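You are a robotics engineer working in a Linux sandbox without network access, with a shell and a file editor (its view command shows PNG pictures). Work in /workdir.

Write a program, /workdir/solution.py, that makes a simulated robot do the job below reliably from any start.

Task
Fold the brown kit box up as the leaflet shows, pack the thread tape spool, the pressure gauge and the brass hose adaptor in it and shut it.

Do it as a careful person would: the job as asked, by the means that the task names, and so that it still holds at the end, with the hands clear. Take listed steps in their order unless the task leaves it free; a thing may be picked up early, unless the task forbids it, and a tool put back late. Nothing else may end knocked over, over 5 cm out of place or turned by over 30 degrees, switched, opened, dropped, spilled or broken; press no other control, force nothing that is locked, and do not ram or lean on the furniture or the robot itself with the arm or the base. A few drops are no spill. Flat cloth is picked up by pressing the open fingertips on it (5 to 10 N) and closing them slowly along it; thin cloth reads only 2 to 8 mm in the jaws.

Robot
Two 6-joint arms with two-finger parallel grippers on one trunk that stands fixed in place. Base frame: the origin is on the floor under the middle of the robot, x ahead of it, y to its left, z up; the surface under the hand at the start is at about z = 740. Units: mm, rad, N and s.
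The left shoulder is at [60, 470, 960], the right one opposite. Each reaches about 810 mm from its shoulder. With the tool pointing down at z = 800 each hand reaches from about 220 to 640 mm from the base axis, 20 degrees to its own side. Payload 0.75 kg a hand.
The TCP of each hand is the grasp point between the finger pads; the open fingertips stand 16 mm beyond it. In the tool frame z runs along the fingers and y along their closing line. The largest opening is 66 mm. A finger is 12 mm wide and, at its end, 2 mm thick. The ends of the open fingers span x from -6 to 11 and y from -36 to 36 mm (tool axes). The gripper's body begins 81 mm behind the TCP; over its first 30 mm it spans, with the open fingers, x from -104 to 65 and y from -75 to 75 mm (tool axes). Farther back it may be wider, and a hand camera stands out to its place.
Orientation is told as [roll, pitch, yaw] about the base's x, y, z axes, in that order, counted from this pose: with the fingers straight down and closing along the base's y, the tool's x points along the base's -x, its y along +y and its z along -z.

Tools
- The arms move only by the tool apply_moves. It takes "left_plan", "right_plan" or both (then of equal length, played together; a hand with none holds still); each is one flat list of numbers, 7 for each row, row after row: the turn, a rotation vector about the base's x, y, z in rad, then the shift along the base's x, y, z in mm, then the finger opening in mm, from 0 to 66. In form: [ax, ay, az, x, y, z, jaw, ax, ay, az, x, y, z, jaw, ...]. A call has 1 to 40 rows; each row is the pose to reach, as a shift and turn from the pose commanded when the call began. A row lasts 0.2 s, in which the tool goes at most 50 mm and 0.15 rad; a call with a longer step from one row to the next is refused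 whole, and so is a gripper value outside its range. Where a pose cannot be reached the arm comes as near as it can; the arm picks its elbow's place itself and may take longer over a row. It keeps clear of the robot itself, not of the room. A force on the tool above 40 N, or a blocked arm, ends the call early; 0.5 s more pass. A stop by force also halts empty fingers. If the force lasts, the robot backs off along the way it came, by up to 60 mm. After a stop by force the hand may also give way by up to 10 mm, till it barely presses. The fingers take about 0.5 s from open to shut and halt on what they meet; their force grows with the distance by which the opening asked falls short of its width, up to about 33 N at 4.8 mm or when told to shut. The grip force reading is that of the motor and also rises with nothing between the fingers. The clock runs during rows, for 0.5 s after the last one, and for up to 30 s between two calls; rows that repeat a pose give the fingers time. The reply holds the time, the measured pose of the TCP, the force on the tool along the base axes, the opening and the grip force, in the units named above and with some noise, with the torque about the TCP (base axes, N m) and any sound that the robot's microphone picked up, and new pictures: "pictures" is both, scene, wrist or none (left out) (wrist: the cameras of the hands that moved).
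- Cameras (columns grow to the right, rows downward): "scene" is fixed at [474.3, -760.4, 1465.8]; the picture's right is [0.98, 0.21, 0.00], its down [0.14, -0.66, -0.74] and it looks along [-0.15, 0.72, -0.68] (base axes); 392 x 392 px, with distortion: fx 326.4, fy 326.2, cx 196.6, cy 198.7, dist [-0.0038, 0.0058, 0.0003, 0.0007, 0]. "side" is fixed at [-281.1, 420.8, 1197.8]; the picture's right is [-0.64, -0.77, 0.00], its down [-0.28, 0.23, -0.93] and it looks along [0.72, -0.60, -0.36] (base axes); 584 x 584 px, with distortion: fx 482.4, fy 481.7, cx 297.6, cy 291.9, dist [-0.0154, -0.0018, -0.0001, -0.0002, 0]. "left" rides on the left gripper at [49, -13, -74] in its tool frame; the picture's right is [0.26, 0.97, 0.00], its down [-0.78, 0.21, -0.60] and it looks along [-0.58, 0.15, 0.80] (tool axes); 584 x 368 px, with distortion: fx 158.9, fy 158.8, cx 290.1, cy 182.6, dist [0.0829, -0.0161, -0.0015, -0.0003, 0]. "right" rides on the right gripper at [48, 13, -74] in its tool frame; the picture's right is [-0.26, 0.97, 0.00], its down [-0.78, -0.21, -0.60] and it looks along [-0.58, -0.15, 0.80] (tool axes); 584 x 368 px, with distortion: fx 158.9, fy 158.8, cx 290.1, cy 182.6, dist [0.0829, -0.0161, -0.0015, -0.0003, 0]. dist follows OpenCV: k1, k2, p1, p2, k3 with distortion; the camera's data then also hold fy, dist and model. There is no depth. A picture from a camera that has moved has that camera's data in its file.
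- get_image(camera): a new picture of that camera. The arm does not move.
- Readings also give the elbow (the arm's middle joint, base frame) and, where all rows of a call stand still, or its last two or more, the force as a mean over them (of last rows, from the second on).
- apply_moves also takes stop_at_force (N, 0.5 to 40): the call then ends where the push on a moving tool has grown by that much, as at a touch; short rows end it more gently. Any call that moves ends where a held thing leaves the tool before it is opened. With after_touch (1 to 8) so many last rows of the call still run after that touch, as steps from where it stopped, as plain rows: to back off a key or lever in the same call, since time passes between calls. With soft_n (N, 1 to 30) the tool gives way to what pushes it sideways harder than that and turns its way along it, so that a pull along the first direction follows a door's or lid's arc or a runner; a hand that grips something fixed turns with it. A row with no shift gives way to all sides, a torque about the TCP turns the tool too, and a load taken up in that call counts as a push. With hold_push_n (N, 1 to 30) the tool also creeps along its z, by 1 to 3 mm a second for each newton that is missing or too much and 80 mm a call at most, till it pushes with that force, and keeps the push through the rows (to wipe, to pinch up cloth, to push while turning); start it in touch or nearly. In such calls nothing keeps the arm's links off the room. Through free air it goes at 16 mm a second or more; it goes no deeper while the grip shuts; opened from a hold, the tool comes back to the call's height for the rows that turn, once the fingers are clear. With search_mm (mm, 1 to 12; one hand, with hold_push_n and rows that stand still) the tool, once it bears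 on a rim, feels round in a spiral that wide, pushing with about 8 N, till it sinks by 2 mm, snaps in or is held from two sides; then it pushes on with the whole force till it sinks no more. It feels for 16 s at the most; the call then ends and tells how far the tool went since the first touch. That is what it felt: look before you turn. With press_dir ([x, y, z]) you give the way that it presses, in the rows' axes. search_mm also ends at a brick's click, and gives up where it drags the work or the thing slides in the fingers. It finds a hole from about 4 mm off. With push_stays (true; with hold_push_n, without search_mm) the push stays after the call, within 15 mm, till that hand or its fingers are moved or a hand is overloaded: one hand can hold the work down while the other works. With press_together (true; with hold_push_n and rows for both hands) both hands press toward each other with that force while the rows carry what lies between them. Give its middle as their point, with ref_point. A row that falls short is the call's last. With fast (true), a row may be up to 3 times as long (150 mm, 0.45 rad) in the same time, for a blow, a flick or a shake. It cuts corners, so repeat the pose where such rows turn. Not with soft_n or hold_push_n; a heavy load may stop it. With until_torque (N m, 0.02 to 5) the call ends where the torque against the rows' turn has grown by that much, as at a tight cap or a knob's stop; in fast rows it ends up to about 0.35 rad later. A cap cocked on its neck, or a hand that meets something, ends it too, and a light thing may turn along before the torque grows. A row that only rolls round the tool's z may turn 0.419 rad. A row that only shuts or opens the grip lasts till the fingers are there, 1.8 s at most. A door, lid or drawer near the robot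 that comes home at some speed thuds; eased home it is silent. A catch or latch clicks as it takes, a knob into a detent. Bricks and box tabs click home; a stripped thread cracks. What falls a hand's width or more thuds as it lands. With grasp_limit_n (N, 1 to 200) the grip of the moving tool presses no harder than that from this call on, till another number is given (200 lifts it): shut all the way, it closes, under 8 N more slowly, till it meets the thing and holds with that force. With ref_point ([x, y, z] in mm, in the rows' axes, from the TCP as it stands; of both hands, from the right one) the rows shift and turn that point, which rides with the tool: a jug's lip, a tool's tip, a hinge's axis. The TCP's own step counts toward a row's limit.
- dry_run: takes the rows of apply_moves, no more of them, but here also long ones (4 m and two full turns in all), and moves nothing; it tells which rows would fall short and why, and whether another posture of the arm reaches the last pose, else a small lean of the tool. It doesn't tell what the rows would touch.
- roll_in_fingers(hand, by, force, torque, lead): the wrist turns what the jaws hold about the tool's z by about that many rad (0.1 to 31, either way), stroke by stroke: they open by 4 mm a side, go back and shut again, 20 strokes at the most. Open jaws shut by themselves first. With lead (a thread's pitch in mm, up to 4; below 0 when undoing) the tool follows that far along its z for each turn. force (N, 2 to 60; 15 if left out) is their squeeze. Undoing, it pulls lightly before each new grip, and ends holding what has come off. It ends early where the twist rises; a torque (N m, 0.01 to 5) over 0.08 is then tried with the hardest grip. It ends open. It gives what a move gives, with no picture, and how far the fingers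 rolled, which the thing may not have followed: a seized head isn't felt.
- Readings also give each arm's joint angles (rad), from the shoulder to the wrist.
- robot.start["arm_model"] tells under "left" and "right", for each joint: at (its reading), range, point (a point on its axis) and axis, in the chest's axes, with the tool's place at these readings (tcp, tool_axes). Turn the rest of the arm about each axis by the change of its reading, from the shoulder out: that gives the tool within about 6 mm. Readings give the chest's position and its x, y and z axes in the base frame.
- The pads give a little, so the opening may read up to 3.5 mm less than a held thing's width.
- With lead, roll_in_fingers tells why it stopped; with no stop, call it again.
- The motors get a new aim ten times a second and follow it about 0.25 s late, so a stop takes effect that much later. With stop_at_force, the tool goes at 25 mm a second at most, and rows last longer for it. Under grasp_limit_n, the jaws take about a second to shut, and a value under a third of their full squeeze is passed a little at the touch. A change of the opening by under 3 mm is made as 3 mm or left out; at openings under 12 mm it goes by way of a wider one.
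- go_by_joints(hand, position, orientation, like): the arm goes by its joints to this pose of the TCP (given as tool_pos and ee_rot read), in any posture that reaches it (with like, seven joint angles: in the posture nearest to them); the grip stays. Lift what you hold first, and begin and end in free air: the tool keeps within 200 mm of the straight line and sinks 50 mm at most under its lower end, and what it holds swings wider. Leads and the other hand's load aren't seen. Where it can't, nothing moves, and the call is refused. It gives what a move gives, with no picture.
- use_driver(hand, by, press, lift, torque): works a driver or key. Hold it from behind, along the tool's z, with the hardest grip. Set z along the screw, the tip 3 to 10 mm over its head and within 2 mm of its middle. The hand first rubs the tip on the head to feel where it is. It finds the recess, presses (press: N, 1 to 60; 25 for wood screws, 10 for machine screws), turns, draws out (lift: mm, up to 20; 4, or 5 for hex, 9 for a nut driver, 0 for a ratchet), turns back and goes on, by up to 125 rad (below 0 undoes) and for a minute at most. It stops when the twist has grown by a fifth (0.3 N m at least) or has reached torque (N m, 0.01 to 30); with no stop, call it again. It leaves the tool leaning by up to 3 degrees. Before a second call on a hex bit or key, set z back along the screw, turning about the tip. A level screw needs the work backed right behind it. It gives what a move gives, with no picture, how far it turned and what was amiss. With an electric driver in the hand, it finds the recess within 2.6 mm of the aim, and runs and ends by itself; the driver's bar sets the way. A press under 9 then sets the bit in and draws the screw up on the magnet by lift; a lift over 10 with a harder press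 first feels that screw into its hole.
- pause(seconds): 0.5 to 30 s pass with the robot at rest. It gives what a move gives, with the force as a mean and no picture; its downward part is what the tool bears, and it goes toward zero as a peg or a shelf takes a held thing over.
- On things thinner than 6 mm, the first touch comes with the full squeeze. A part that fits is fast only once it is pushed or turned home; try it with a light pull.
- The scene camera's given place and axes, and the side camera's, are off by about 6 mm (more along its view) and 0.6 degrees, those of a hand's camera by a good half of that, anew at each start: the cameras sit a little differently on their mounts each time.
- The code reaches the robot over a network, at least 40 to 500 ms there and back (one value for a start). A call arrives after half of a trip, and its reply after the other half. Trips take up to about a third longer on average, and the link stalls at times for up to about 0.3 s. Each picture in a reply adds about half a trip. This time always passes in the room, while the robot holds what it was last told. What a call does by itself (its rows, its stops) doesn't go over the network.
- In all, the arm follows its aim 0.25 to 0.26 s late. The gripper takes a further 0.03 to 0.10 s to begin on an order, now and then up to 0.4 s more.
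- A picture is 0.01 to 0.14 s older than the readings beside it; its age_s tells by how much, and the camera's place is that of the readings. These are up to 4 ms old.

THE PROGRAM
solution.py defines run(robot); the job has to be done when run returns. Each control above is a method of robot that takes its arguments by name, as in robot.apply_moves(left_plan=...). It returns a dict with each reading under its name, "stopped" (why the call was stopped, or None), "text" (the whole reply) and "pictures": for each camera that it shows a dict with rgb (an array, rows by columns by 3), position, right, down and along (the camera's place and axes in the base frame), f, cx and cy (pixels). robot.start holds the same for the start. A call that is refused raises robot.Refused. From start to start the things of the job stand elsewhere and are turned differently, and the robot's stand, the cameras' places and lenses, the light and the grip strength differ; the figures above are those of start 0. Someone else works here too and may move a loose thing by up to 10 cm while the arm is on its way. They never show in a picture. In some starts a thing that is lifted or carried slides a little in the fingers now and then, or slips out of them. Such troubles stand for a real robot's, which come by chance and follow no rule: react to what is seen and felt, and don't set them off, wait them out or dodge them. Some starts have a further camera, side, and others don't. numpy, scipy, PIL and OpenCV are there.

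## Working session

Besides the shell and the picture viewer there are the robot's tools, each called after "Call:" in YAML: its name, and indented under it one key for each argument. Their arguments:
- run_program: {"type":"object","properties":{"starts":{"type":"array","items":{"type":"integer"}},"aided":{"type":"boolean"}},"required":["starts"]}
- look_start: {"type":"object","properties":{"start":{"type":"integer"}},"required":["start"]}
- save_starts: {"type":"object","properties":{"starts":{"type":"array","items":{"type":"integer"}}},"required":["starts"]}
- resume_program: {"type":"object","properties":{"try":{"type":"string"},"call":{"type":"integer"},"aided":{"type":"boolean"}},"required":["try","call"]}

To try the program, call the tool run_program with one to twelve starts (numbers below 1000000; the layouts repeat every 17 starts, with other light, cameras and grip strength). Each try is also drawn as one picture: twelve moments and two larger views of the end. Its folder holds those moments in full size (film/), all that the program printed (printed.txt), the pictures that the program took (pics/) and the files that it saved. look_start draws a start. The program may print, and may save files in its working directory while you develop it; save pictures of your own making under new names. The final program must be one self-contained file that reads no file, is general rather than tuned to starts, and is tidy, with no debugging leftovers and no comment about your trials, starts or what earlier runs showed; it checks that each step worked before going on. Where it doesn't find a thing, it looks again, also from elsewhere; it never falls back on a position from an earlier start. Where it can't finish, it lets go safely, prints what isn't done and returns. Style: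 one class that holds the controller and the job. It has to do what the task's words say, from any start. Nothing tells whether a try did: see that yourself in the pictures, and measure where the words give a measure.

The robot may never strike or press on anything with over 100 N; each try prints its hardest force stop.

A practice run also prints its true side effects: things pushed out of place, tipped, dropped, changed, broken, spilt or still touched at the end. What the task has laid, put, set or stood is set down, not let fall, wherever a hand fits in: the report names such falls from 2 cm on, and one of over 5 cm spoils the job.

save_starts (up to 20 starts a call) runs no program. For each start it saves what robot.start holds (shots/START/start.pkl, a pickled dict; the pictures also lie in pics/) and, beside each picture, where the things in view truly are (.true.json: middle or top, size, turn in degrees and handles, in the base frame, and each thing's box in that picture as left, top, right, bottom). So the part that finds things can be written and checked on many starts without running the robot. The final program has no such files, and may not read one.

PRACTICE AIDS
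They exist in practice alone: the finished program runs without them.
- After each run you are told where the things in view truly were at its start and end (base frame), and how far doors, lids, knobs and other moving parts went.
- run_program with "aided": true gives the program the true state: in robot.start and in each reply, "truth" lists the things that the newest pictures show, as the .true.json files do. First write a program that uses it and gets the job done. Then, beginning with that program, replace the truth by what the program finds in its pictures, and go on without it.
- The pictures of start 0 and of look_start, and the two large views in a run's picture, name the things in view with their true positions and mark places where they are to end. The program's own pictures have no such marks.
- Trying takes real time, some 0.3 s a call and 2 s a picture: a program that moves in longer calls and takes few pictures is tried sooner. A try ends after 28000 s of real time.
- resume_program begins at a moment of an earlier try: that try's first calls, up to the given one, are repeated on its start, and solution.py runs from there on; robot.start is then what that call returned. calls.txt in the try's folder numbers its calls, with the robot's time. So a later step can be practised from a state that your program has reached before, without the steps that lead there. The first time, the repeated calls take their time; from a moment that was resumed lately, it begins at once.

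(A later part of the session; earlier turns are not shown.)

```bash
        heels = np.array([self.heel(name, a) for a in (0, 0, 20, 90, 120, fold.most)])
        axes, ends, dislike = self.pad_stances(way, (7, 13))
        return track(heels @ axes[:, None], tips - apply(heels, ends[:, None]), PUSH_JAW, dislike)

    def overfold(self, name):
        """Raise a flat panel by its edge and press it so far over that it springs back to where it is to stand."""
        fold = OVERFOLDS[name]
        hand, _, axes = self.hold_for(self.pushing(name), fold.spots, 22)
        way = self.spot(name, fold.edge, {name: 0})[1]
        end = self.pad_end(axes, way)
        self.approach(hand, axes, self.spot(name, fold.edge)[0] + way * 12 + 30 * Z - end, PUSH_JAW)
        for _ in range(3):
            if self.folds()[name] > 9:
                break
            stops = self.lift_stops(name, fold.edge, end, 13, fold.crease)
            self.move(hand, [(None, stops[0][1] + 7 * Z)])
            self.move(hand, stops, 4, free=False)
            slipped = (self.pose(hand)[1] - stops[-1][1]) @ way < -7
            self.probe(hand, 'lifted')
            self.move(hand, [(None, stops[-1][1] + way * 8 + 8 * Z, None, np.zeros(3)), (None, stops[0][1] + way * 4 + 40 * Z)],
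                      10, pictures='wrist')
            self.loosen(3, .02)
            self.expect(name, 0 if slipped else 19, 6)
            shots = [self.shot(hand, self.reading)]
            self.fit(shots)
            self.measure(shots, name, np.arange(0, 36, 4.0))
            self.probe(hand, 'rest', False)
        if self.folds()[name] <= 9:
            self.let_go(self.holder)
            return False
        harder = self.pressed[name] = self.pressed.get(name, -1) + 1
        stops = self.push_stops(name, fold.further, axes, end, self.folds()[name], fold.most + 3 * harder, fold.crease, fold.pry + harder)
        self.move(hand, [(None, stops[0][1] + way * 15)], 10)
        self.move(hand, stops, 7, free=False, rest=2)
        self.probe(hand, 'pressed')
        if fold.dwell:
            self.wait(fold.dwell)
        stops, back = [], np.linspace(fold.most - 20, fold.most * .45, 4)
        for angle, (point, _, face) in zip(back, self.arc(name, np.array(fold.further) - np.array(PANELS[name][2]) * 13, back)):
            heel = self.heel(name, angle)
            stops.append((heel @ axes, point - face * 6 - heel @ end, None, np.zeros(3)))
        self.expect(name, fold.rest, 6)
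        self.move(hand, stops + [(None, stops[-1][1] + 40 * Z)], 12)
        for ear in HINGES:
            if PANELS[ear][0] == name and self.folds()[ear] < 30:
                self.expect(ear, -24, 8)
        return self.inspect(name, np.arange(0, 130, 5.0)) > fold.least

    def ear_poses(self, name, angles):
        """How the tool may pinch an ear from above as that turns through some angles: axes, fingertips, dislike."""
        side, sign = PANELS[name][0], int(name[-1] + '1')
        options = [(lean, flip) for lean in (-16, -8, 0, 8, 16) for flip in (1, -1)]
        grasps = np.array([about(2, np.radians(lean)) @ np.c_[Y * flip * -sign, Z * flip, -sign * X] for lean, flip in options])
        folds = [{name: a, side: 88} for a in angles]
        return (np.array([self.frames(f)[name][0] for f in folds]) @ grasps[:, None],
                np.array([self.spot(name, (sign * 118.5, PANELS[name][2][1] * 101.3), f)[0] for f in folds]),
                np.array([(lean / 20) ** 2 for lean, _ in options]))

    def turning(self, name):
        axes, tips, dislike = self.ear_poses(name, np.r_[self.folds()[name], np.linspace(self.folds()[name], 148, 6)])
        return track(axes, tips + np.eye(7)[0, :, None] * Z * 45, 20, dislike)

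    def fold_ear(self, name):
        """Pinch an ear and turn it about its crease, far enough that it stays across the box."""
        hand, index, axes = self.hold_for(self.turning(name), EAR_SPOTS, 12)
        self.approach(hand, axes, self.ear_poses(name, [self.folds()[name]])[1][0] + 45 * Z, 40)
        axes, tips, _ = self.ear_poses(name, np.linspace(self.folds()[name], 148, 15))
        self.move(hand, [(axes[index, 0], tips[0])], 12)
        self.move(hand, [(None, None, 12), (None, None, 0), (), ()] + list(zip(axes[index], tips)), 10, free=False, rest=2)
        self.probe(hand, 'turned')
        self.wait(5)
        axes, tips, _ = self.ear_poses(name, [130, 110, 95, 86])
        self.expect(name, 87, 6)
        self.move(hand, list(zip(axes[index], tips)) + [(None, None, 30), (), (), (None, tips[-1] + 45 * Z)], 12)
        return self.inspect(name, np.arange(-45, 130, 5.0)) > 72

    def fold_front(self):
        """Raise the front wall, roll the inner wall over the ears and press its tabs home."""
        leans = (33, 33, 33, 12, 45, 0)
        tilts = np.array([turn(self.box()[0][:, 0] * np.radians(lean - 33)) for lean in leans])
        axes, ends, dislike = self.pad_stances(-self.box()[0][:, 1], (33,))
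        tips = np.array([self.at(*p) for p in ((0, -182, 0), (0, -182, 50), (0, -66, 88), (0, -36, 30), (0, -95, 22), (0, -80, 20))])
        hand, _, axes = self.hold_for(track(tilts @ axes[:, None], tips - apply(tilts, ends[:, None]), PUSH_JAW, dislike), FRONT_SPOTS, 18)
        end = self.pad_end(axes, -self.box()[0][:, 1])
        if self.folds()['front'] < 35:
            self.approach(hand, axes, self.at(0, -182, 55) - end, PUSH_JAW)
            if not any(self.folds()['front'] > 7 or self.lift_front(hand, end) for _ in range(3)):
                self.let_go(self.holder)
                return False
            self.bend_front(hand, axes, end)
        else:
            self.approach(hand, axes, self.at(0, -135, 85) - end, PUSH_JAW)
        clicked = self.roll_front(hand, axes)
        for name, angle in (('front', 89), ('top', 80), ('inner', 99)) if clicked else (('front', 52), ('top', 55), ('inner', 30)):
            self.expect(name, angle, 3 if clicked else 8)
        return self.inspect('front', np.arange(0, 110, 5.0), ('top',)) > 80 and clicked

    def lift_front(self, hand, end):
        """Raise the front wall, with the inner wall on it, until it stays clear of the table."""
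        way = -self.box()[0][:, 1]
        outside = self.at(0, -178, -HALF) - end
        stops = [(None, outside, None, -4 * Z), (None, outside - way * 6, None, -3 * Z), (None, None, None, -10 * way - 3 * Z), ()]
        for angle in range(4, 41, 4):
            point, out, face = self.spot('inner', (0, -171.9), {'front': angle, 'top': 0, 'inner': 0})
            stops.append((None, point - face * HALF - end, None, face * 2 - out * np.interp(angle, (8, 30), (10, 5))))
        self.move(hand, [(None, outside + 7 * Z)])
        self.move(hand, stops, 5, free=False)
        self.probe(hand, 'lifted')
        self.move(hand, [(None, stops[-1][1] + way * 12, None, np.zeros(3)), (None, self.at(0, -186, 50) - end)], 10, pictures='wrist')
        self.loosen(3, .02)
        self.expect('front', 13, 5)
        shots = [self.shot(hand, self.reading)]
        self.fit(shots)
        self.measure(shots, 'front', np.arange(0, 31, 3.0), ('top', 'inner'))
        self.probe(hand, 'rest', False)
        return self.folds()['front'] > 7

    def bend_front(self, hand, axes, end):
        """Swing the front wall up against the ears and bend the inner wall over them."""
        def chain(front, rest):
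            return {'front': front, 'top': rest * .6, 'inner': rest * .4}

        stops = []
        for angle in np.linspace(self.folds()['front'], 90, 10):
            point, out, face = self.spot('inner', (0, -171.9), chain(angle, 14 * bool(stops)))
            under = axes[:, 2] if axes[:, 2] @ face < 0 else -out
            tip = point - face * HALF + under * np.clip(point[2] - TABLE - 5, 0, 17)
            stops.append((None, tip - end, None, (face * 2.6 - out * np.interp(angle, (30, 70), (2, 0))) * bool(stops)))
        self.move(hand, [(None, self.at(0, -186, 10) - end)], 10)
        self.move(hand, stops, 7, free=False)
        self.probe(hand, 'front up')
        stops = []
        for total in range(20, 141, 15):
            point, out, face = self.spot('inner', (0, -155), chain(91, total))
            tilt = turn(self.box()[0][:, 0] * np.radians(np.interp(total, (65, 140), (0, -21))))
            stops.append((tilt @ axes, point - face * HALF - tilt @ end, None, face * 6.5 + out * np.interp(total, (80, 140), (0, 3))))
        self.move(hand, stops, 5, free=False, rest=2)
        self.probe(hand, '140')
        stops = []
        for front, total in ((90, 115), (88, 90), (75, 70), (55, 60), (35, 55)):
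            point, out, face = self.spot('inner', (0, -155), chain(front, total))
            stops.append((axes, point - face * 6 - end, None, np.zeros(3)))
        for name, angle in (('front', 51), ('top', 52), ('inner', 22)):
            self.expect(name, angle, 6)
        self.move(hand, stops, 10, pictures='wrist')
        self.loosen(3, .02)
        self.fit([self.shot(hand, self.reading)])
        self.probe(hand, 'bent', False)

    def roll_front(self, hand, axes):
        """Press the front wall up with one finger, roll the inner wall in with the other and pinch it; gives whether it clicked."""
        along, way = self.box()[0][:, 0], -self.box()[0][:, 1]
        axes = turn(along * np.radians(45 - 33)) @ axes
        end = self.pad_end(axes, way, 66)
        stops = [(axes, self.at(0, -135, 50) - end, 66)]
        for angle in np.linspace(43, 91, 7):
            point, _, face = self.spot('front', (0, -104.6), {'front': angle})
            stops.append((axes, point - face * HALF - end, None, face * np.interp(angle, (40, 90), (0, 6))))
        self.move(hand, stops, 7, free=False)
        self.probe(hand, 'front up')
        stops = []
        for angle, height in ((65, 36), (90, 34), (105, 32), (120, 30), (135, 27), (150, 24)):
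            point, _, face = self.spot('inner', (0, -156), {'front': 90, 'top': angle / 2, 'inner': angle / 2})
            inner, outer = point - face * HALF, self.at(0, -68, height)
            lean = np.arctan2((inner - outer)[2], (outer - inner) @ way)
            stops.append((turn(along * (lean - np.radians(45))) @ axes, (inner + outer) / 2,
                          np.linalg.norm(inner - outer), -5 * way - Z * np.interp(angle, (65, 120, 180), (0, 5, 2))))
        self.move(hand, stops, 4, free=False)
        self.probe(hand, 'rolled')
        upright = turn(along * np.radians(-43)) @ axes
        for _ in range(2):
            self.move(hand, [(upright, self.at(0, -49, 20), 42, np.zeros(3))], 5, free=False, rest=2)
            self.probe(hand, 'low')
            self.heard = ''
            self.move(hand, [(None, self.at(0, y, z), jaw, -5 * Z) for y, z, jaw in ((-52, 14, 30), (-58, 10, 18), (-63, 9, 0))], 2, free=False)
            self.wait(3)
            self.probe(hand, 'pinched')
            for limit in (16, 11, 7):
                if 'click' not in self.heard:
                    self.move(hand, [(None, self.pose(hand)[1] - 3 * Z, None, -20 * Z)], free=False, rest=5, grasp_limit_n=limit)
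            self.probe(hand, 'pushed')
            self.move(hand, [(None, self.at(0, -62, 20), None, np.zeros(3))] * 0 + [(None, self.pose(hand)[1], 34, np.zeros(3)), (), ()],
                      free=False, grasp_limit_n=200)
            if 'click' in self.heard:
                break
        self.move(hand, [(None, self.at(0, -64, 25), 44), (None, self.at(0, -68, 100))], 12)
        return 'click' in self.heard

    # ---- the lid --------------------------------------------------------------------------

    def cradle(self, axes, back, lid, jaw):
        """Where the fingertips go to have one on the lid and the other behind the back wall."""
        point, out, face = self.spot('lid', (0, 162.7), {'back': back, 'lid': lid})
        return point - face * (HALF + .5) - axes[:, 1] * np.sign(axes[:, 1] @ out) * (jaw / 2 + 1)

    def shut_lid(self):
        """Swing the back wall and the lid up, tuck the flap in behind the inner wall and press the lid home."""
        options = [(aside, roll) for aside in range(-24, 25, 8) for roll in (0, 180)]
        dislike = np.array([(aside / 18) ** 2 for aside, _ in options])
        tracks = [track(self.box()[0] @ np.array([leaning(toward, lean, roll) @ about(1, np.radians(aside)) for aside, roll in options]),
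                        [self.at(0, y, z) for y, z in tips], jaw, dislike)
                  for toward, lean, jaw, tips in ((-90, 42, 30, ((280, 5), (90, 150), (48, 55), (46, 32))),
                                                  (90, 50, 8, ((-66, 53), (-108, 125), (-27, 59))))]
        hand, rear, fore, index, other = self.team_up(*tracks)
        front, axes = OTHER[hand], rear.axes[index, 0]
        if self.folds()['back'] < 40:
            self.approach(front, fore.axes[other, 0], self.at(0, -80, 90), 8)
            self.move(front, [(None, self.at(0, -68, 62))])
            self.holder = front
            self.move(front, [(None, self.at(0, -65.5, 51)), (None, None, None, -14 * Z)], 4, free=False)
            self.raise_lid(hand, axes)
            self.holder = None
            self.move(front, [(None, self.at(0, -68, 55), None, np.zeros(3)), (None, self.at(0, -105, 65), 0)], 12, rest=0)
        else:
            self.approach(hand, axes, self.at(0, 135, 130), 0)
            self.bring_lid(hand, axes, self.folds()['back'] + self.folds()['lid'] - 15)
            self.approach(front, fore.axes[other, 0], self.at(0, -115, 125), 0)
        self.tuck_flap(hand, front, axes)
        for name, angle in (('back', 88), ('lid', 92), ('flap', 86)):
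            self.expect(name, angle, 3)
        if self.inspect('lid', np.arange(20, 105, 5.0), sight=unit(self.box()[0] @ [-.7, .3, -1])) > 84:
            return True
        self.expect('flap', 58, 6)
        return False

    @staticmethod
    def lid_chain(total):
        """How the creases of back wall and lid share a turn."""
        lid = max(total - 90, min(total * .28, 12))
        return {'back': total - lid, 'lid': lid}

    def raise_lid(self, hand, axes):
        """Lift the lid from under its flap until it stays clear of the table, get under it and swing it up."""
        self.approach(hand, axes, self.at(0, 290, 45), 0)
        for _ in range(3):
            if self.folds()['back'] > 7:
                break
            self.move(hand, [(None, self.at(0, 285, 20)), (None, self.at(0, 275, 4))])
            stops = []
            for total in (0, 0, 2, 5, *range(10, 61, 5)):
                point, out, face = self.spot('lid', (0, 246), self.lid_chain(total))
                stops.append((None, point + face * 2.5, None, (face * 1.6 * min(1, total / 5) - 4 * out) * bool(stops)))
            self.move(hand, stops, 9, free=False)
            self.probe(hand, 'lifted')
            self.move(hand, [(None, self.spot('lid', (0, 250), self.lid_chain(40))[0], None, np.zeros(3)),
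                             (None, self.spot('lid', (0, 275), self.lid_chain(20))[0]), (None, self.at(0, 300, 80))], 16, pictures='wrist')
            self.loosen(3, .02)
            self.expect('back', 16, 6)
            self.expect('lid', 1, 2)
            shots = [self.shot(hand, self.reading)]
            self.measure(shots, 'back', np.arange(0, 31, 3.0), ('lid', 'flap', 'wing+', 'wing-'))
            self.probe(hand, 'rest', False)
        if self.folds()['back'] <= 7:
            raise RuntimeError('the lid did not come up')
        self.move(hand, [(None, self.at(0, 295, 30)), (None, self.at(0, 262, 10))], 16)
        self.bring_lid(hand, axes, 10)

    def bring_lid(self, hand, axes, first):
        """Push the lid from behind, from a total turn on, until the open fingers cradle it half shut."""
        stops = []
        for total in range(int(min(first, 100)), 111, 10):
            face = self.spot('lid', (0, 228), self.lid_chain(total))[2]
            y = np.interp(total, (10, 40, 80, 110), (234, 224, 215, 175))
            stops.append((axes, self.behind('lid', (0, y), self.lid_chain(total), self.finger_skin(axes)), None,
                          face * 280 / (y - 117.7 + 51 * (total < 95))))
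        self.move(hand, stops, 12, free=False)
        self.probe(hand, 'up')
        self.move(hand, [(axes, self.cradle(axes, 90, lid, jaw), jaw, self.spot('lid', (0, 0), {'back': 90, 'lid': lid})[2] * force)
                         for lid, jaw, force in ((28, 20, 5), (38, 45, 6), (48, 57, 6), (58, 57, 6))]
                  + [(None, None, None, -6 * Z)], 10, free=False)
        for name, angle in (('back', 90), ('lid', 59), ('flap', 57)):
            self.expect(name, angle, 3)
        self.probe(hand, 'cradle')

    def tuck_flap(self, hand, front, axes):
        """With one hand on the lid, bend the flap in with the other and lower both until it is behind the inner wall."""
        def on_flap(back, lid, flap, off):
            point, _, face = self.spot('flap', (0, 267.6), {'back': back, 'lid': lid, 'flap': flap})
            return point - face * (HALF + 1 + off), face

        self.move(front, [(None, self.at(0, -110, 125))], 12, pictures='wrist')
        self.loosen(2, .01)
        self.fit([self.shot(front, self.reading)])
        self.probe(front, 'over flap', False)
        way, tool = self.box()[0][:, 1], self.pose(front, self.aim[front])[0]
        start = [self.folds()[name] for name in ('back', 'lid', 'flap')]
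        self.move(front, [(None, on_flap(*start, 14)[0])], 12)
        rows = {hand: [], front: []}
        course = np.array([(*start, 0, 5), (88, 61, 80, 4, 5), (88, 65, 108, 9, 5), (88, 78, 104, 9, 8)])
        for back, lid, flap, push, press in np.concatenate([np.linspace(a, b, 7)[1:] for a, b in zip(course, course[1:])]):
            tip, face = on_flap(back, lid, flap, 0)
            rows[front].append((self.joints_for(front, tool, tip), 0, face * push))
            rows[hand].append((self.joints_for(hand, axes, self.cradle(axes, back, lid, 57)), 57, -press * Z - .6 * push * (face @ way) * way))
        self.play(rows, free=False, rest=2)
        self.probe(front, 'in')
        tip = self.pose(front)[1]
        self.play({front: self.rows_along(front, [(None, tip - way * 5, None, np.zeros(3)), (None, tip - way * 50 + Z * 12)], 5),
                   hand: [(self.aim[hand], 57, -8 * Z)]}, free=False)
        self.probe(front, 'out')
        self.move(hand, [(axes, self.cradle(axes, 89, 84, 57), 57, -11 * Z)], 4, free=False, pictures='wrist')
        self.probe(hand, '84')
        self.move(front, [(None, self.at(0, -80, 90)), (None, self.at(0, -45, 85))], 12)
        self.move(front, [(None, self.at(0, -42, 66), None, -2 * Z), (None, self.at(0, -42, 53), None, -4 * Z)], 3, free=False, rest=2)
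        self.probe(front, 'home')
        self.move(hand, [(None, None, None, np.zeros(3)), (None, self.at(0, 75, 110))], 10, free=False)
        self.move(front, [(None, None, None, np.zeros(3)), (None, self.at(0, -60, 115))], 10)
        self.loosen(6, .04)

    # ---- the job --------------------------------------------------------------------------

    def survey(self):
        """Find the leaflet, the blank, the table's edges and the parts, and calibrate the arms on the blank."""
        self.calibrate_mounts()
        shots = [self.shot(camera, self.robot.start) for camera in self.fixed]
        self.find_leaflet(shots)
        for hand in HANDS:
            self.park(hand)
        shots += [self.shot(camera) for camera in self.fixed]
        place, agreement = self.find_box(shots, [420, 100, 0], (180, 340, np.pi), (20, 20, np.pi / 24))
        for spot in ((400, 150), (400, -150)):
            if agreement < .4:
                shots.append(self.look_at(placed(ring(150, 0), (*spot, 0)), [], (380, 450)))
                place, agreement = self.find_box(shots, [420, 100, 0], (180, 340, np.pi), (20, 20, np.pi / 24))
        if agreement < .4:
            raise RuntimeError('the blank is not to be seen')
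        self.believe(place)
        self.fit(shots[-len(self.fixed):])
        self.find_leaflet(shots)
        known = []
        for hand in HANDS:
            for _ in range(3):
                shots.append(self.look_at(self.footprint(self.place()), known, (230, 330, 450), hands=[hand]))
                self.fit(shots[-1:], (30, 18, 10, 5, 2.5, 2))
                self.note('tour', hand, self.evidence(shots[-1:]), self.place())
            self.park(hand)
        self.find_table(shots)
        for name in PARTS:
            self.seek_part(name)

    def recover(self):
        """Back both hands off, leaving what they hold, and find the box and the parts again."""
        self.holder = None
        for hand in HANDS:
            axes, tip = self.pose(hand)
            if tip[2] < TABLE + 120:
                jaw = min(66, max(self.jaw[hand], self.reading[hand + '_opening'] + 12))
                self.move(hand, [(axes, tip, jaw, np.zeros(3)), (), (), (None, tip - axes[:, 2] * 30), (None, tip - axes[:, 2] * 30 + 55 * Z)],
                          10, free=False, grasp_limit_n=200)
        for hand in HANDS:
            self.park(hand)
        shots = [self.shot(camera) for camera in self.fixed]
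        place, agreement = self.find_box(shots, self.place(), (130, 130, .65), (14, 14, .08))
        if agreement > .3:
            self.believe(place)
            self.fit(shots)
        self.watch_box([self.look_at(self.footprint(self.place()), [], (290, 380))])
        for name in PARTS:
            if name not in self.packed:
                self.seek_part(name)

    def repeat(self, what, step, *details):
        """Do a step until it has worked, setting things straight after any trouble."""
        trouble = False
        for _ in range(6):
            try:
                if trouble:
                    self.recover()
                trouble = False
                if step(*details):
                    self.note('DONE', what)
                    self.keep(what)
                    return
                self.note('AGAIN', what)
            except (RuntimeError, self.robot.Refused) as error:
                print(f'While trying to {what}: {error}.')
                trouble = True
        raise RuntimeError(f'could not {what}')

    def in_turn(self, names, ways, spots, step):
        """Fold some panels, each time the one that is easiest to get at."""
        names = [name for name in names if name not in self.done]
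        while names:
            name = min(names, key=lambda n: self.plan_team(ways(n), self.holding(spots(n)))[0])
            self.repeat(f'fold the {name}', step, name)
            names.remove(name)
'''
job=job.replace('''    @staticmethod
    def bent(name, angle):
        """The crease angles that turn a panel by an angle; the inner wall hangs on a double crease."""
        return {'top': angle / 2, 'inner': angle / 2} if name == 'inner' else {name: angle}

''','').replace("self.spot(name, point, self.bent(name, a))","self.spot(name, point, {name: a})")
job=job.replace("[(None, self.at(0, -62, 20), None, np.zeros(3))] * 0 + ","")
job=job.replace('''                    self.note('DONE', what)
''','''                    self.done.append(what)
                    self.note('DONE', what)
''').replace('''        trouble = False
        for _ in range(6):''','''        if what in self.done: return  # dev
        trouble = False
        for _ in range(6):''').replace("        names = [name for name in names if name not in self.done]\n","        names = list(names)\n        names = [name for name in names if f'fold the {name}' not in self.done]  # dev\n")
job+='''
    def work(self):
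        self.repeat('find the things', lambda: self.survey() or True)
        self.in_turn(('side-', 'side+'), self.pushing, lambda name: OVERFOLDS[name].spots, self.overfold)
        self.in_turn([name for name in HINGES if 'ear' in name], self.turning, lambda name: EAR_SPOTS, self.fold_ear)
        self.repeat('lock the front wall', self.fold_front)
        self.in_turn(('wing-', 'wing+'), self.pushing, lambda name: OVERFOLDS[name].spots, self.overfold)
        self.repeat('fold the flap', self.overfold, 'flap')
        for name in PARTS:
            self.repeat(f'pack the {name}', self.pack, name)
        self.repeat('shut the lid', self.shut_lid)
        for hand in HANDS:
            self.park(hand)
'''
open('part_job.py','w').write(job)

s=open('part_head.py').read()
s=s.replace('''MAT = np.array(''','''# The panels that are raised by their edge and pressed over: where they are lifted and where pushed on,
# the spots (x, y, dislike) at which the other hand may hold the card down, the angle to press them to,
# the crease's force at the edge, the extra force at the end and the seconds that it is kept up,
# and the angle that they spring back to and the least that will do.
Overfold = namedtuple('Overfold', 'edge further spots most crease pry dwell rest least')
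OVERFOLDS = {'flap': Overfold((0, 282.6), (0, 282.6), [(x, y, ((y - 195) / 30) ** 2 + (x / 15) ** 2)
                                                       for x in (-20, 0, 20) for y in (150, 170, 190)], 108, 4.8, 0, 0, 57, 45)}
for end, sign in (('+', 1), ('-', -1)):
    OVERFOLDS['side' + end] = Overfold((sign * 132.9, 25), (sign * 132.9, -20), [
        (-sign * x, y, ((y - 30) / 45) ** 2) for x in (20, 40, 58) for y in (15, 40, 55, 80)], 150, 3.8, 11.5, 9, 90, 84)
    OVERFOLDS['wing' + end] = Overfold((sign * 120.1, 190), (sign * 120.1, 200), [
        (-sign * x, y, ((y - 180) / 40) ** 2 + (x / 60) ** 2) for x in (10, 25, 40) for y in (140, 160, 180, 205, 225)], 158, 3.6, 0, 9, 97, 89)
EAR_SPOTS = [(x, y, .3 * (abs(y) > 60)) for x in (-40, 0, 40) for y in (-150, -95, -30, 30, 95, 150, 200)]
FRONT_SPOTS = [(x, y, (x / 40) ** 2 + ((y - 10) / 20) ** 2) for x in (-25, 0, 25) for y in (10, 22, 34)]

MAT = np.array(''')
open('part_head.py','w').write(s)
s=open('part_motion.py').read()
s=s.replace("        self.holder = None\n","        self.holder, self.heard = None, ''\n        self.pressed, self.done = {}, []\n")
s=s.replace('''            reply = self.robot.apply_moves(**call)
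            self.reading.update(reply)
''','''            reply = self.take_in(self.robot.apply_moves(**call))
''').replace("self.reading.update(self.robot.pause(seconds=seconds))","self.take_in(self.robot.pause(seconds=seconds))")
s=s.replace('''    def lose_track(''','''    def take_in(self, reply):
        self.reading.update(reply)
        self.heard += ''.join(line for line in reply['text'].splitlines() if line.startswith('heard'))
        return reply

    def lose_track(''')
s=s.replace('''    def set_jaw(self, hand, jaw, **how):
        self.play({hand: [(self.aim[hand], jaw, self.load[hand])]}, free=False, **how)

''','')
open('part_motion.py','w').write(s)
E
sh build.sh
cat > mock.py <<'E'
from core import *
import tools,time,sys,traceback
np.set_printoptions(precision=1,suppress=True,linewidth=200)
N={'spool':'thread tape spool','gauge':'pressure gauge','adaptor':'brass hose adaptor'}
class R:
    Refused=KeyError
    def __init__(s,st): s.start=st
class Mock(KitBoxJob):
    verbose=False; rows=0; held=None
    def note(s,*a):
        a=[round(float(x),2) if isinstance(x,float) else x for x in a]
        if a[0]=='shift': s.log+=f' >{a[1][0]}({a[3][0]:.0f},{a[3][1]:.0f},{np.degrees(a[3][2]):.0f})'
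        if a[0]=='team': s.last=a[1]
        if a[0]=='DONE' and a[1][:4]!='find': s.log+=f' {a[1].split("the ")[1].replace("front ear","fe").replace("back ear","be")}:{s.last:.1f}'
        if a[0]=='aside': s.log+=f' [{a[1][:2]} {a[2][0]} {a[5][0]:.0f},{a[5][1]:.0f}]'
        if a[0]=='AGAIN': s.log+=' again'
        if s.verbose: print(*a)
    def probe(s,*a): pass
    def keep(s,*a): pass
    def joints(s,h): return s.aim[h] if hasattr(s,'aim') else super().joints(h)
    def play(s,rows,rest=1,**k):
        s.rows+=max(map(len,rows.values()))+rest+2.5
        for h,own in rows.items():
            for q,j,f in own:
                if (q<Q_LOW).any() or (q>Q_HIGH).any(): traceback.print_stack(limit=4); raise RuntimeError(f'cannot reach {q}')
            s.aim[h],s.jaw[h],s.load[h]=own[-1]; s.reading[h+'_opening']=s.jaw[h]
        s.heard+='click'
    def wait(s,t): s.rows+=5*t
    def shot(s,c,r=None): return {'camera':c}
    def fit(s,*a): return 99
    def watch_box(s,*a): pass
    def measure(s,*a): return True
    def grips(s,*a): return True
    def find_box(s,shots,m,*a): return m,1
    def spot_part(s,n,shots,m,span): s.parts[n]=np.r_[m[:2],s.parts[n][2]]; return True
    def put(s,n,h,axes,tip):
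        a0=s.pose(h)[0]; super().put(n,h,axes,tip); s.parts[n][2]+=turn_of(axes@a0.T)[2]
    def recover(s): raise KeyboardInterrupt
    def survey(s): pass
def make(k,dy=0):
    st=tools.load(k); T=tools.truth(k); d=Mock(R(st)); d.log=''
    shots=[KitBoxJob.shot(d,c,st) for c in d.fixed]
    b=T['brown kit box']; d.state[SLOT['box']]=*b['centre'][:2],np.radians(b['yaw'])
    for h in HANDS: d.mount[h]=(np.eye(3),np.array([45,-13 if h=='left' else 13,-90.]))
    d.find_leaflet(shots); d.find_table(shots)
    G=grid(np.arange(100,850,10),np.arange(-650,750,10)); G=G[d.inside_table(G)>0]
    d.edges=ConvexHull(np.r_[G,[[800,0],[650,-300],[800,500],[400,650]]+([[330,-500],[700,-500]] if k not in(3,4,6,10,11,13) else [])]).equations
    for n,m in N.items():
        c=T.get(m,{'centre':[480,-330],'yaw':0}); d.parts[n]=np.array([*c['centre'][:2],np.radians(c['yaw']-90)*(n=='gauge')])
    for h in HANDS: d.park(h)
    return d
if __name__=='__main__':
  for k in eval(sys.argv[1]):
    t=time.time(); d=make(k); d.verbose=len(sys.argv)>2
    try: d.work()
    except KeyboardInterrupt: d.log+=' FAILED'
    print(k,f'{time.time()-t:.0f}s sim {d.rows/5:.0f}s',d.log,flush=True)
E
OMP_NUM_THREADS=1 python3 mock.py [2] v 2>&1 | tail -50 | cut -c1-200
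```

```text
DONE fold the side+
team 1.97 right [6, 492]
DONE fold the side-
team 0.46 left [5, 19]
DONE fold the back ear+
team 1.48 right [4, 7333]
DONE fold the front ear-
team 1.92 left [6, 0]
DONE fold the back ear-
team inf None [None, None]
place [425.   62.    0.4] (np.float64(2.2629310867950148), array([361. ,  -2. ,  -0.1])) 1471 51
shift left [425.   62.    0.4] [361.   -2.   -0.1]
team 0.54 right [4, 6955]
DONE fold the front ear+
team inf None [None, None]
place [361.   -2.   -0.1] (np.float64(8.111674047068803), array([392. , -64. ,  -0.1])) 1500 51
aside adaptor right {'left': inf, 'right': np.float64(0.993863948516291)} [ 422. -228.   -0.] [ 520. -380.  744.]
shift right [361.   -2.   -0.1] [392.  -64.   -0.1]
team 6.11 right [7, 2178]
place [392.  -64.   -0.1] (np.float64(5.814795572709423), None) 1104 201
DONE lock the front wall
team 3.24 left [1, 2729]
place [392.  -64.   -0.1] (np.float64(2.4750538619354314), array([454. , -95. ,   0.4])) 1201 51
shift right [392.  -64.   -0.1] [454.  -95.    0.4]
team 0.98 left [6, 2713]
DONE fold the wing+
team inf None [None, None]
place [454.  -95.    0.4] (np.float64(3.824354758753956), array([ 454. , -157. ,    0.1])) 1703 51
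aside gauge right {'left': inf, 'right': np.float64(0.9502452260308336)} [ 513.  -219.    -2.8] [ 620. -420.  744.]
shift right [454.  -95.    0.4] [ 454.  -157.     0.1]
team 1.8 right [6, 1368]
DONE fold the wing-
team 5.16 left [8, 1338]
place [ 454.  -157.     0.1] (np.float64(4.856094286405294), array([ 485. , -250. ,    0.6])) 1435 92
shift right [ 454.  -157.     0.1] [ 485.  -250.     0.6]
team 3.47 left [26, 1631]
place [ 485.  -250.     0.6] (np.float64(3.1696438508906573), None) 1167 201
DONE fold the flap
team 0.21 right [0, None]
DONE pack the adaptor
team 0.23 right [0, None]
DONE pack the spool
team 0.22 right [0, None]
DONE pack the gauge
team inf None [None, None]
place [ 485.  -250.     0.6] (np.float64(2.0642572757962943), array([ 454. , -126. ,    0.1])) 1785 4
shift right [ 485.  -250.     0.6] [ 454.  -126.     0.1]
team 0.59 left [6, 6]
DONE shut the lid
2 71s sim 668s  side+:1.3 side-:2.0 be+:0.5 fe-:1.5 be-:1.9 >l(361,-2,-8) fe+:0.5 [ad r 520,-380] >r(392,-64,-8) front wall:6.1 >r(454,-95,22) wing+:1.0 [ga r 620,-420] >r(454,-157,7) wing-:1.8 >r(485
```

```bash
cd /workdir; ls; cat build.sh; wc -l part_*.py devc.py mock.py
```

```text
__pycache__
an.py
an2.py
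an3.py
an4.py
box.py
build.sh
cal.pkl
core.py
dev.py
dev2.py
dev3.py
devc.py
exp_lid.py
fit0.py
fitfinger.py
geo.py
kin.py
mock.py
mount.py
old1
p1.py
part_head.py
part_job.py
part_motion.py
part_plan.py
part_vision.py
pics
runs
shots
solution.py
start0
t1.py
t2.py
t3.py
t4.py
tools.py
top.py
trial.py
v
v1.py
v2.py
cd /workdir; cat part_head.py part_motion.py part_vision.py part_plan.py part_job.py > core.py
   235 part_head.py
   813 part_job.py
   169 part_motion.py
   281 part_plan.py
   355 part_vision.py
    57 devc.py
    57 mock.py
  1967 total
```

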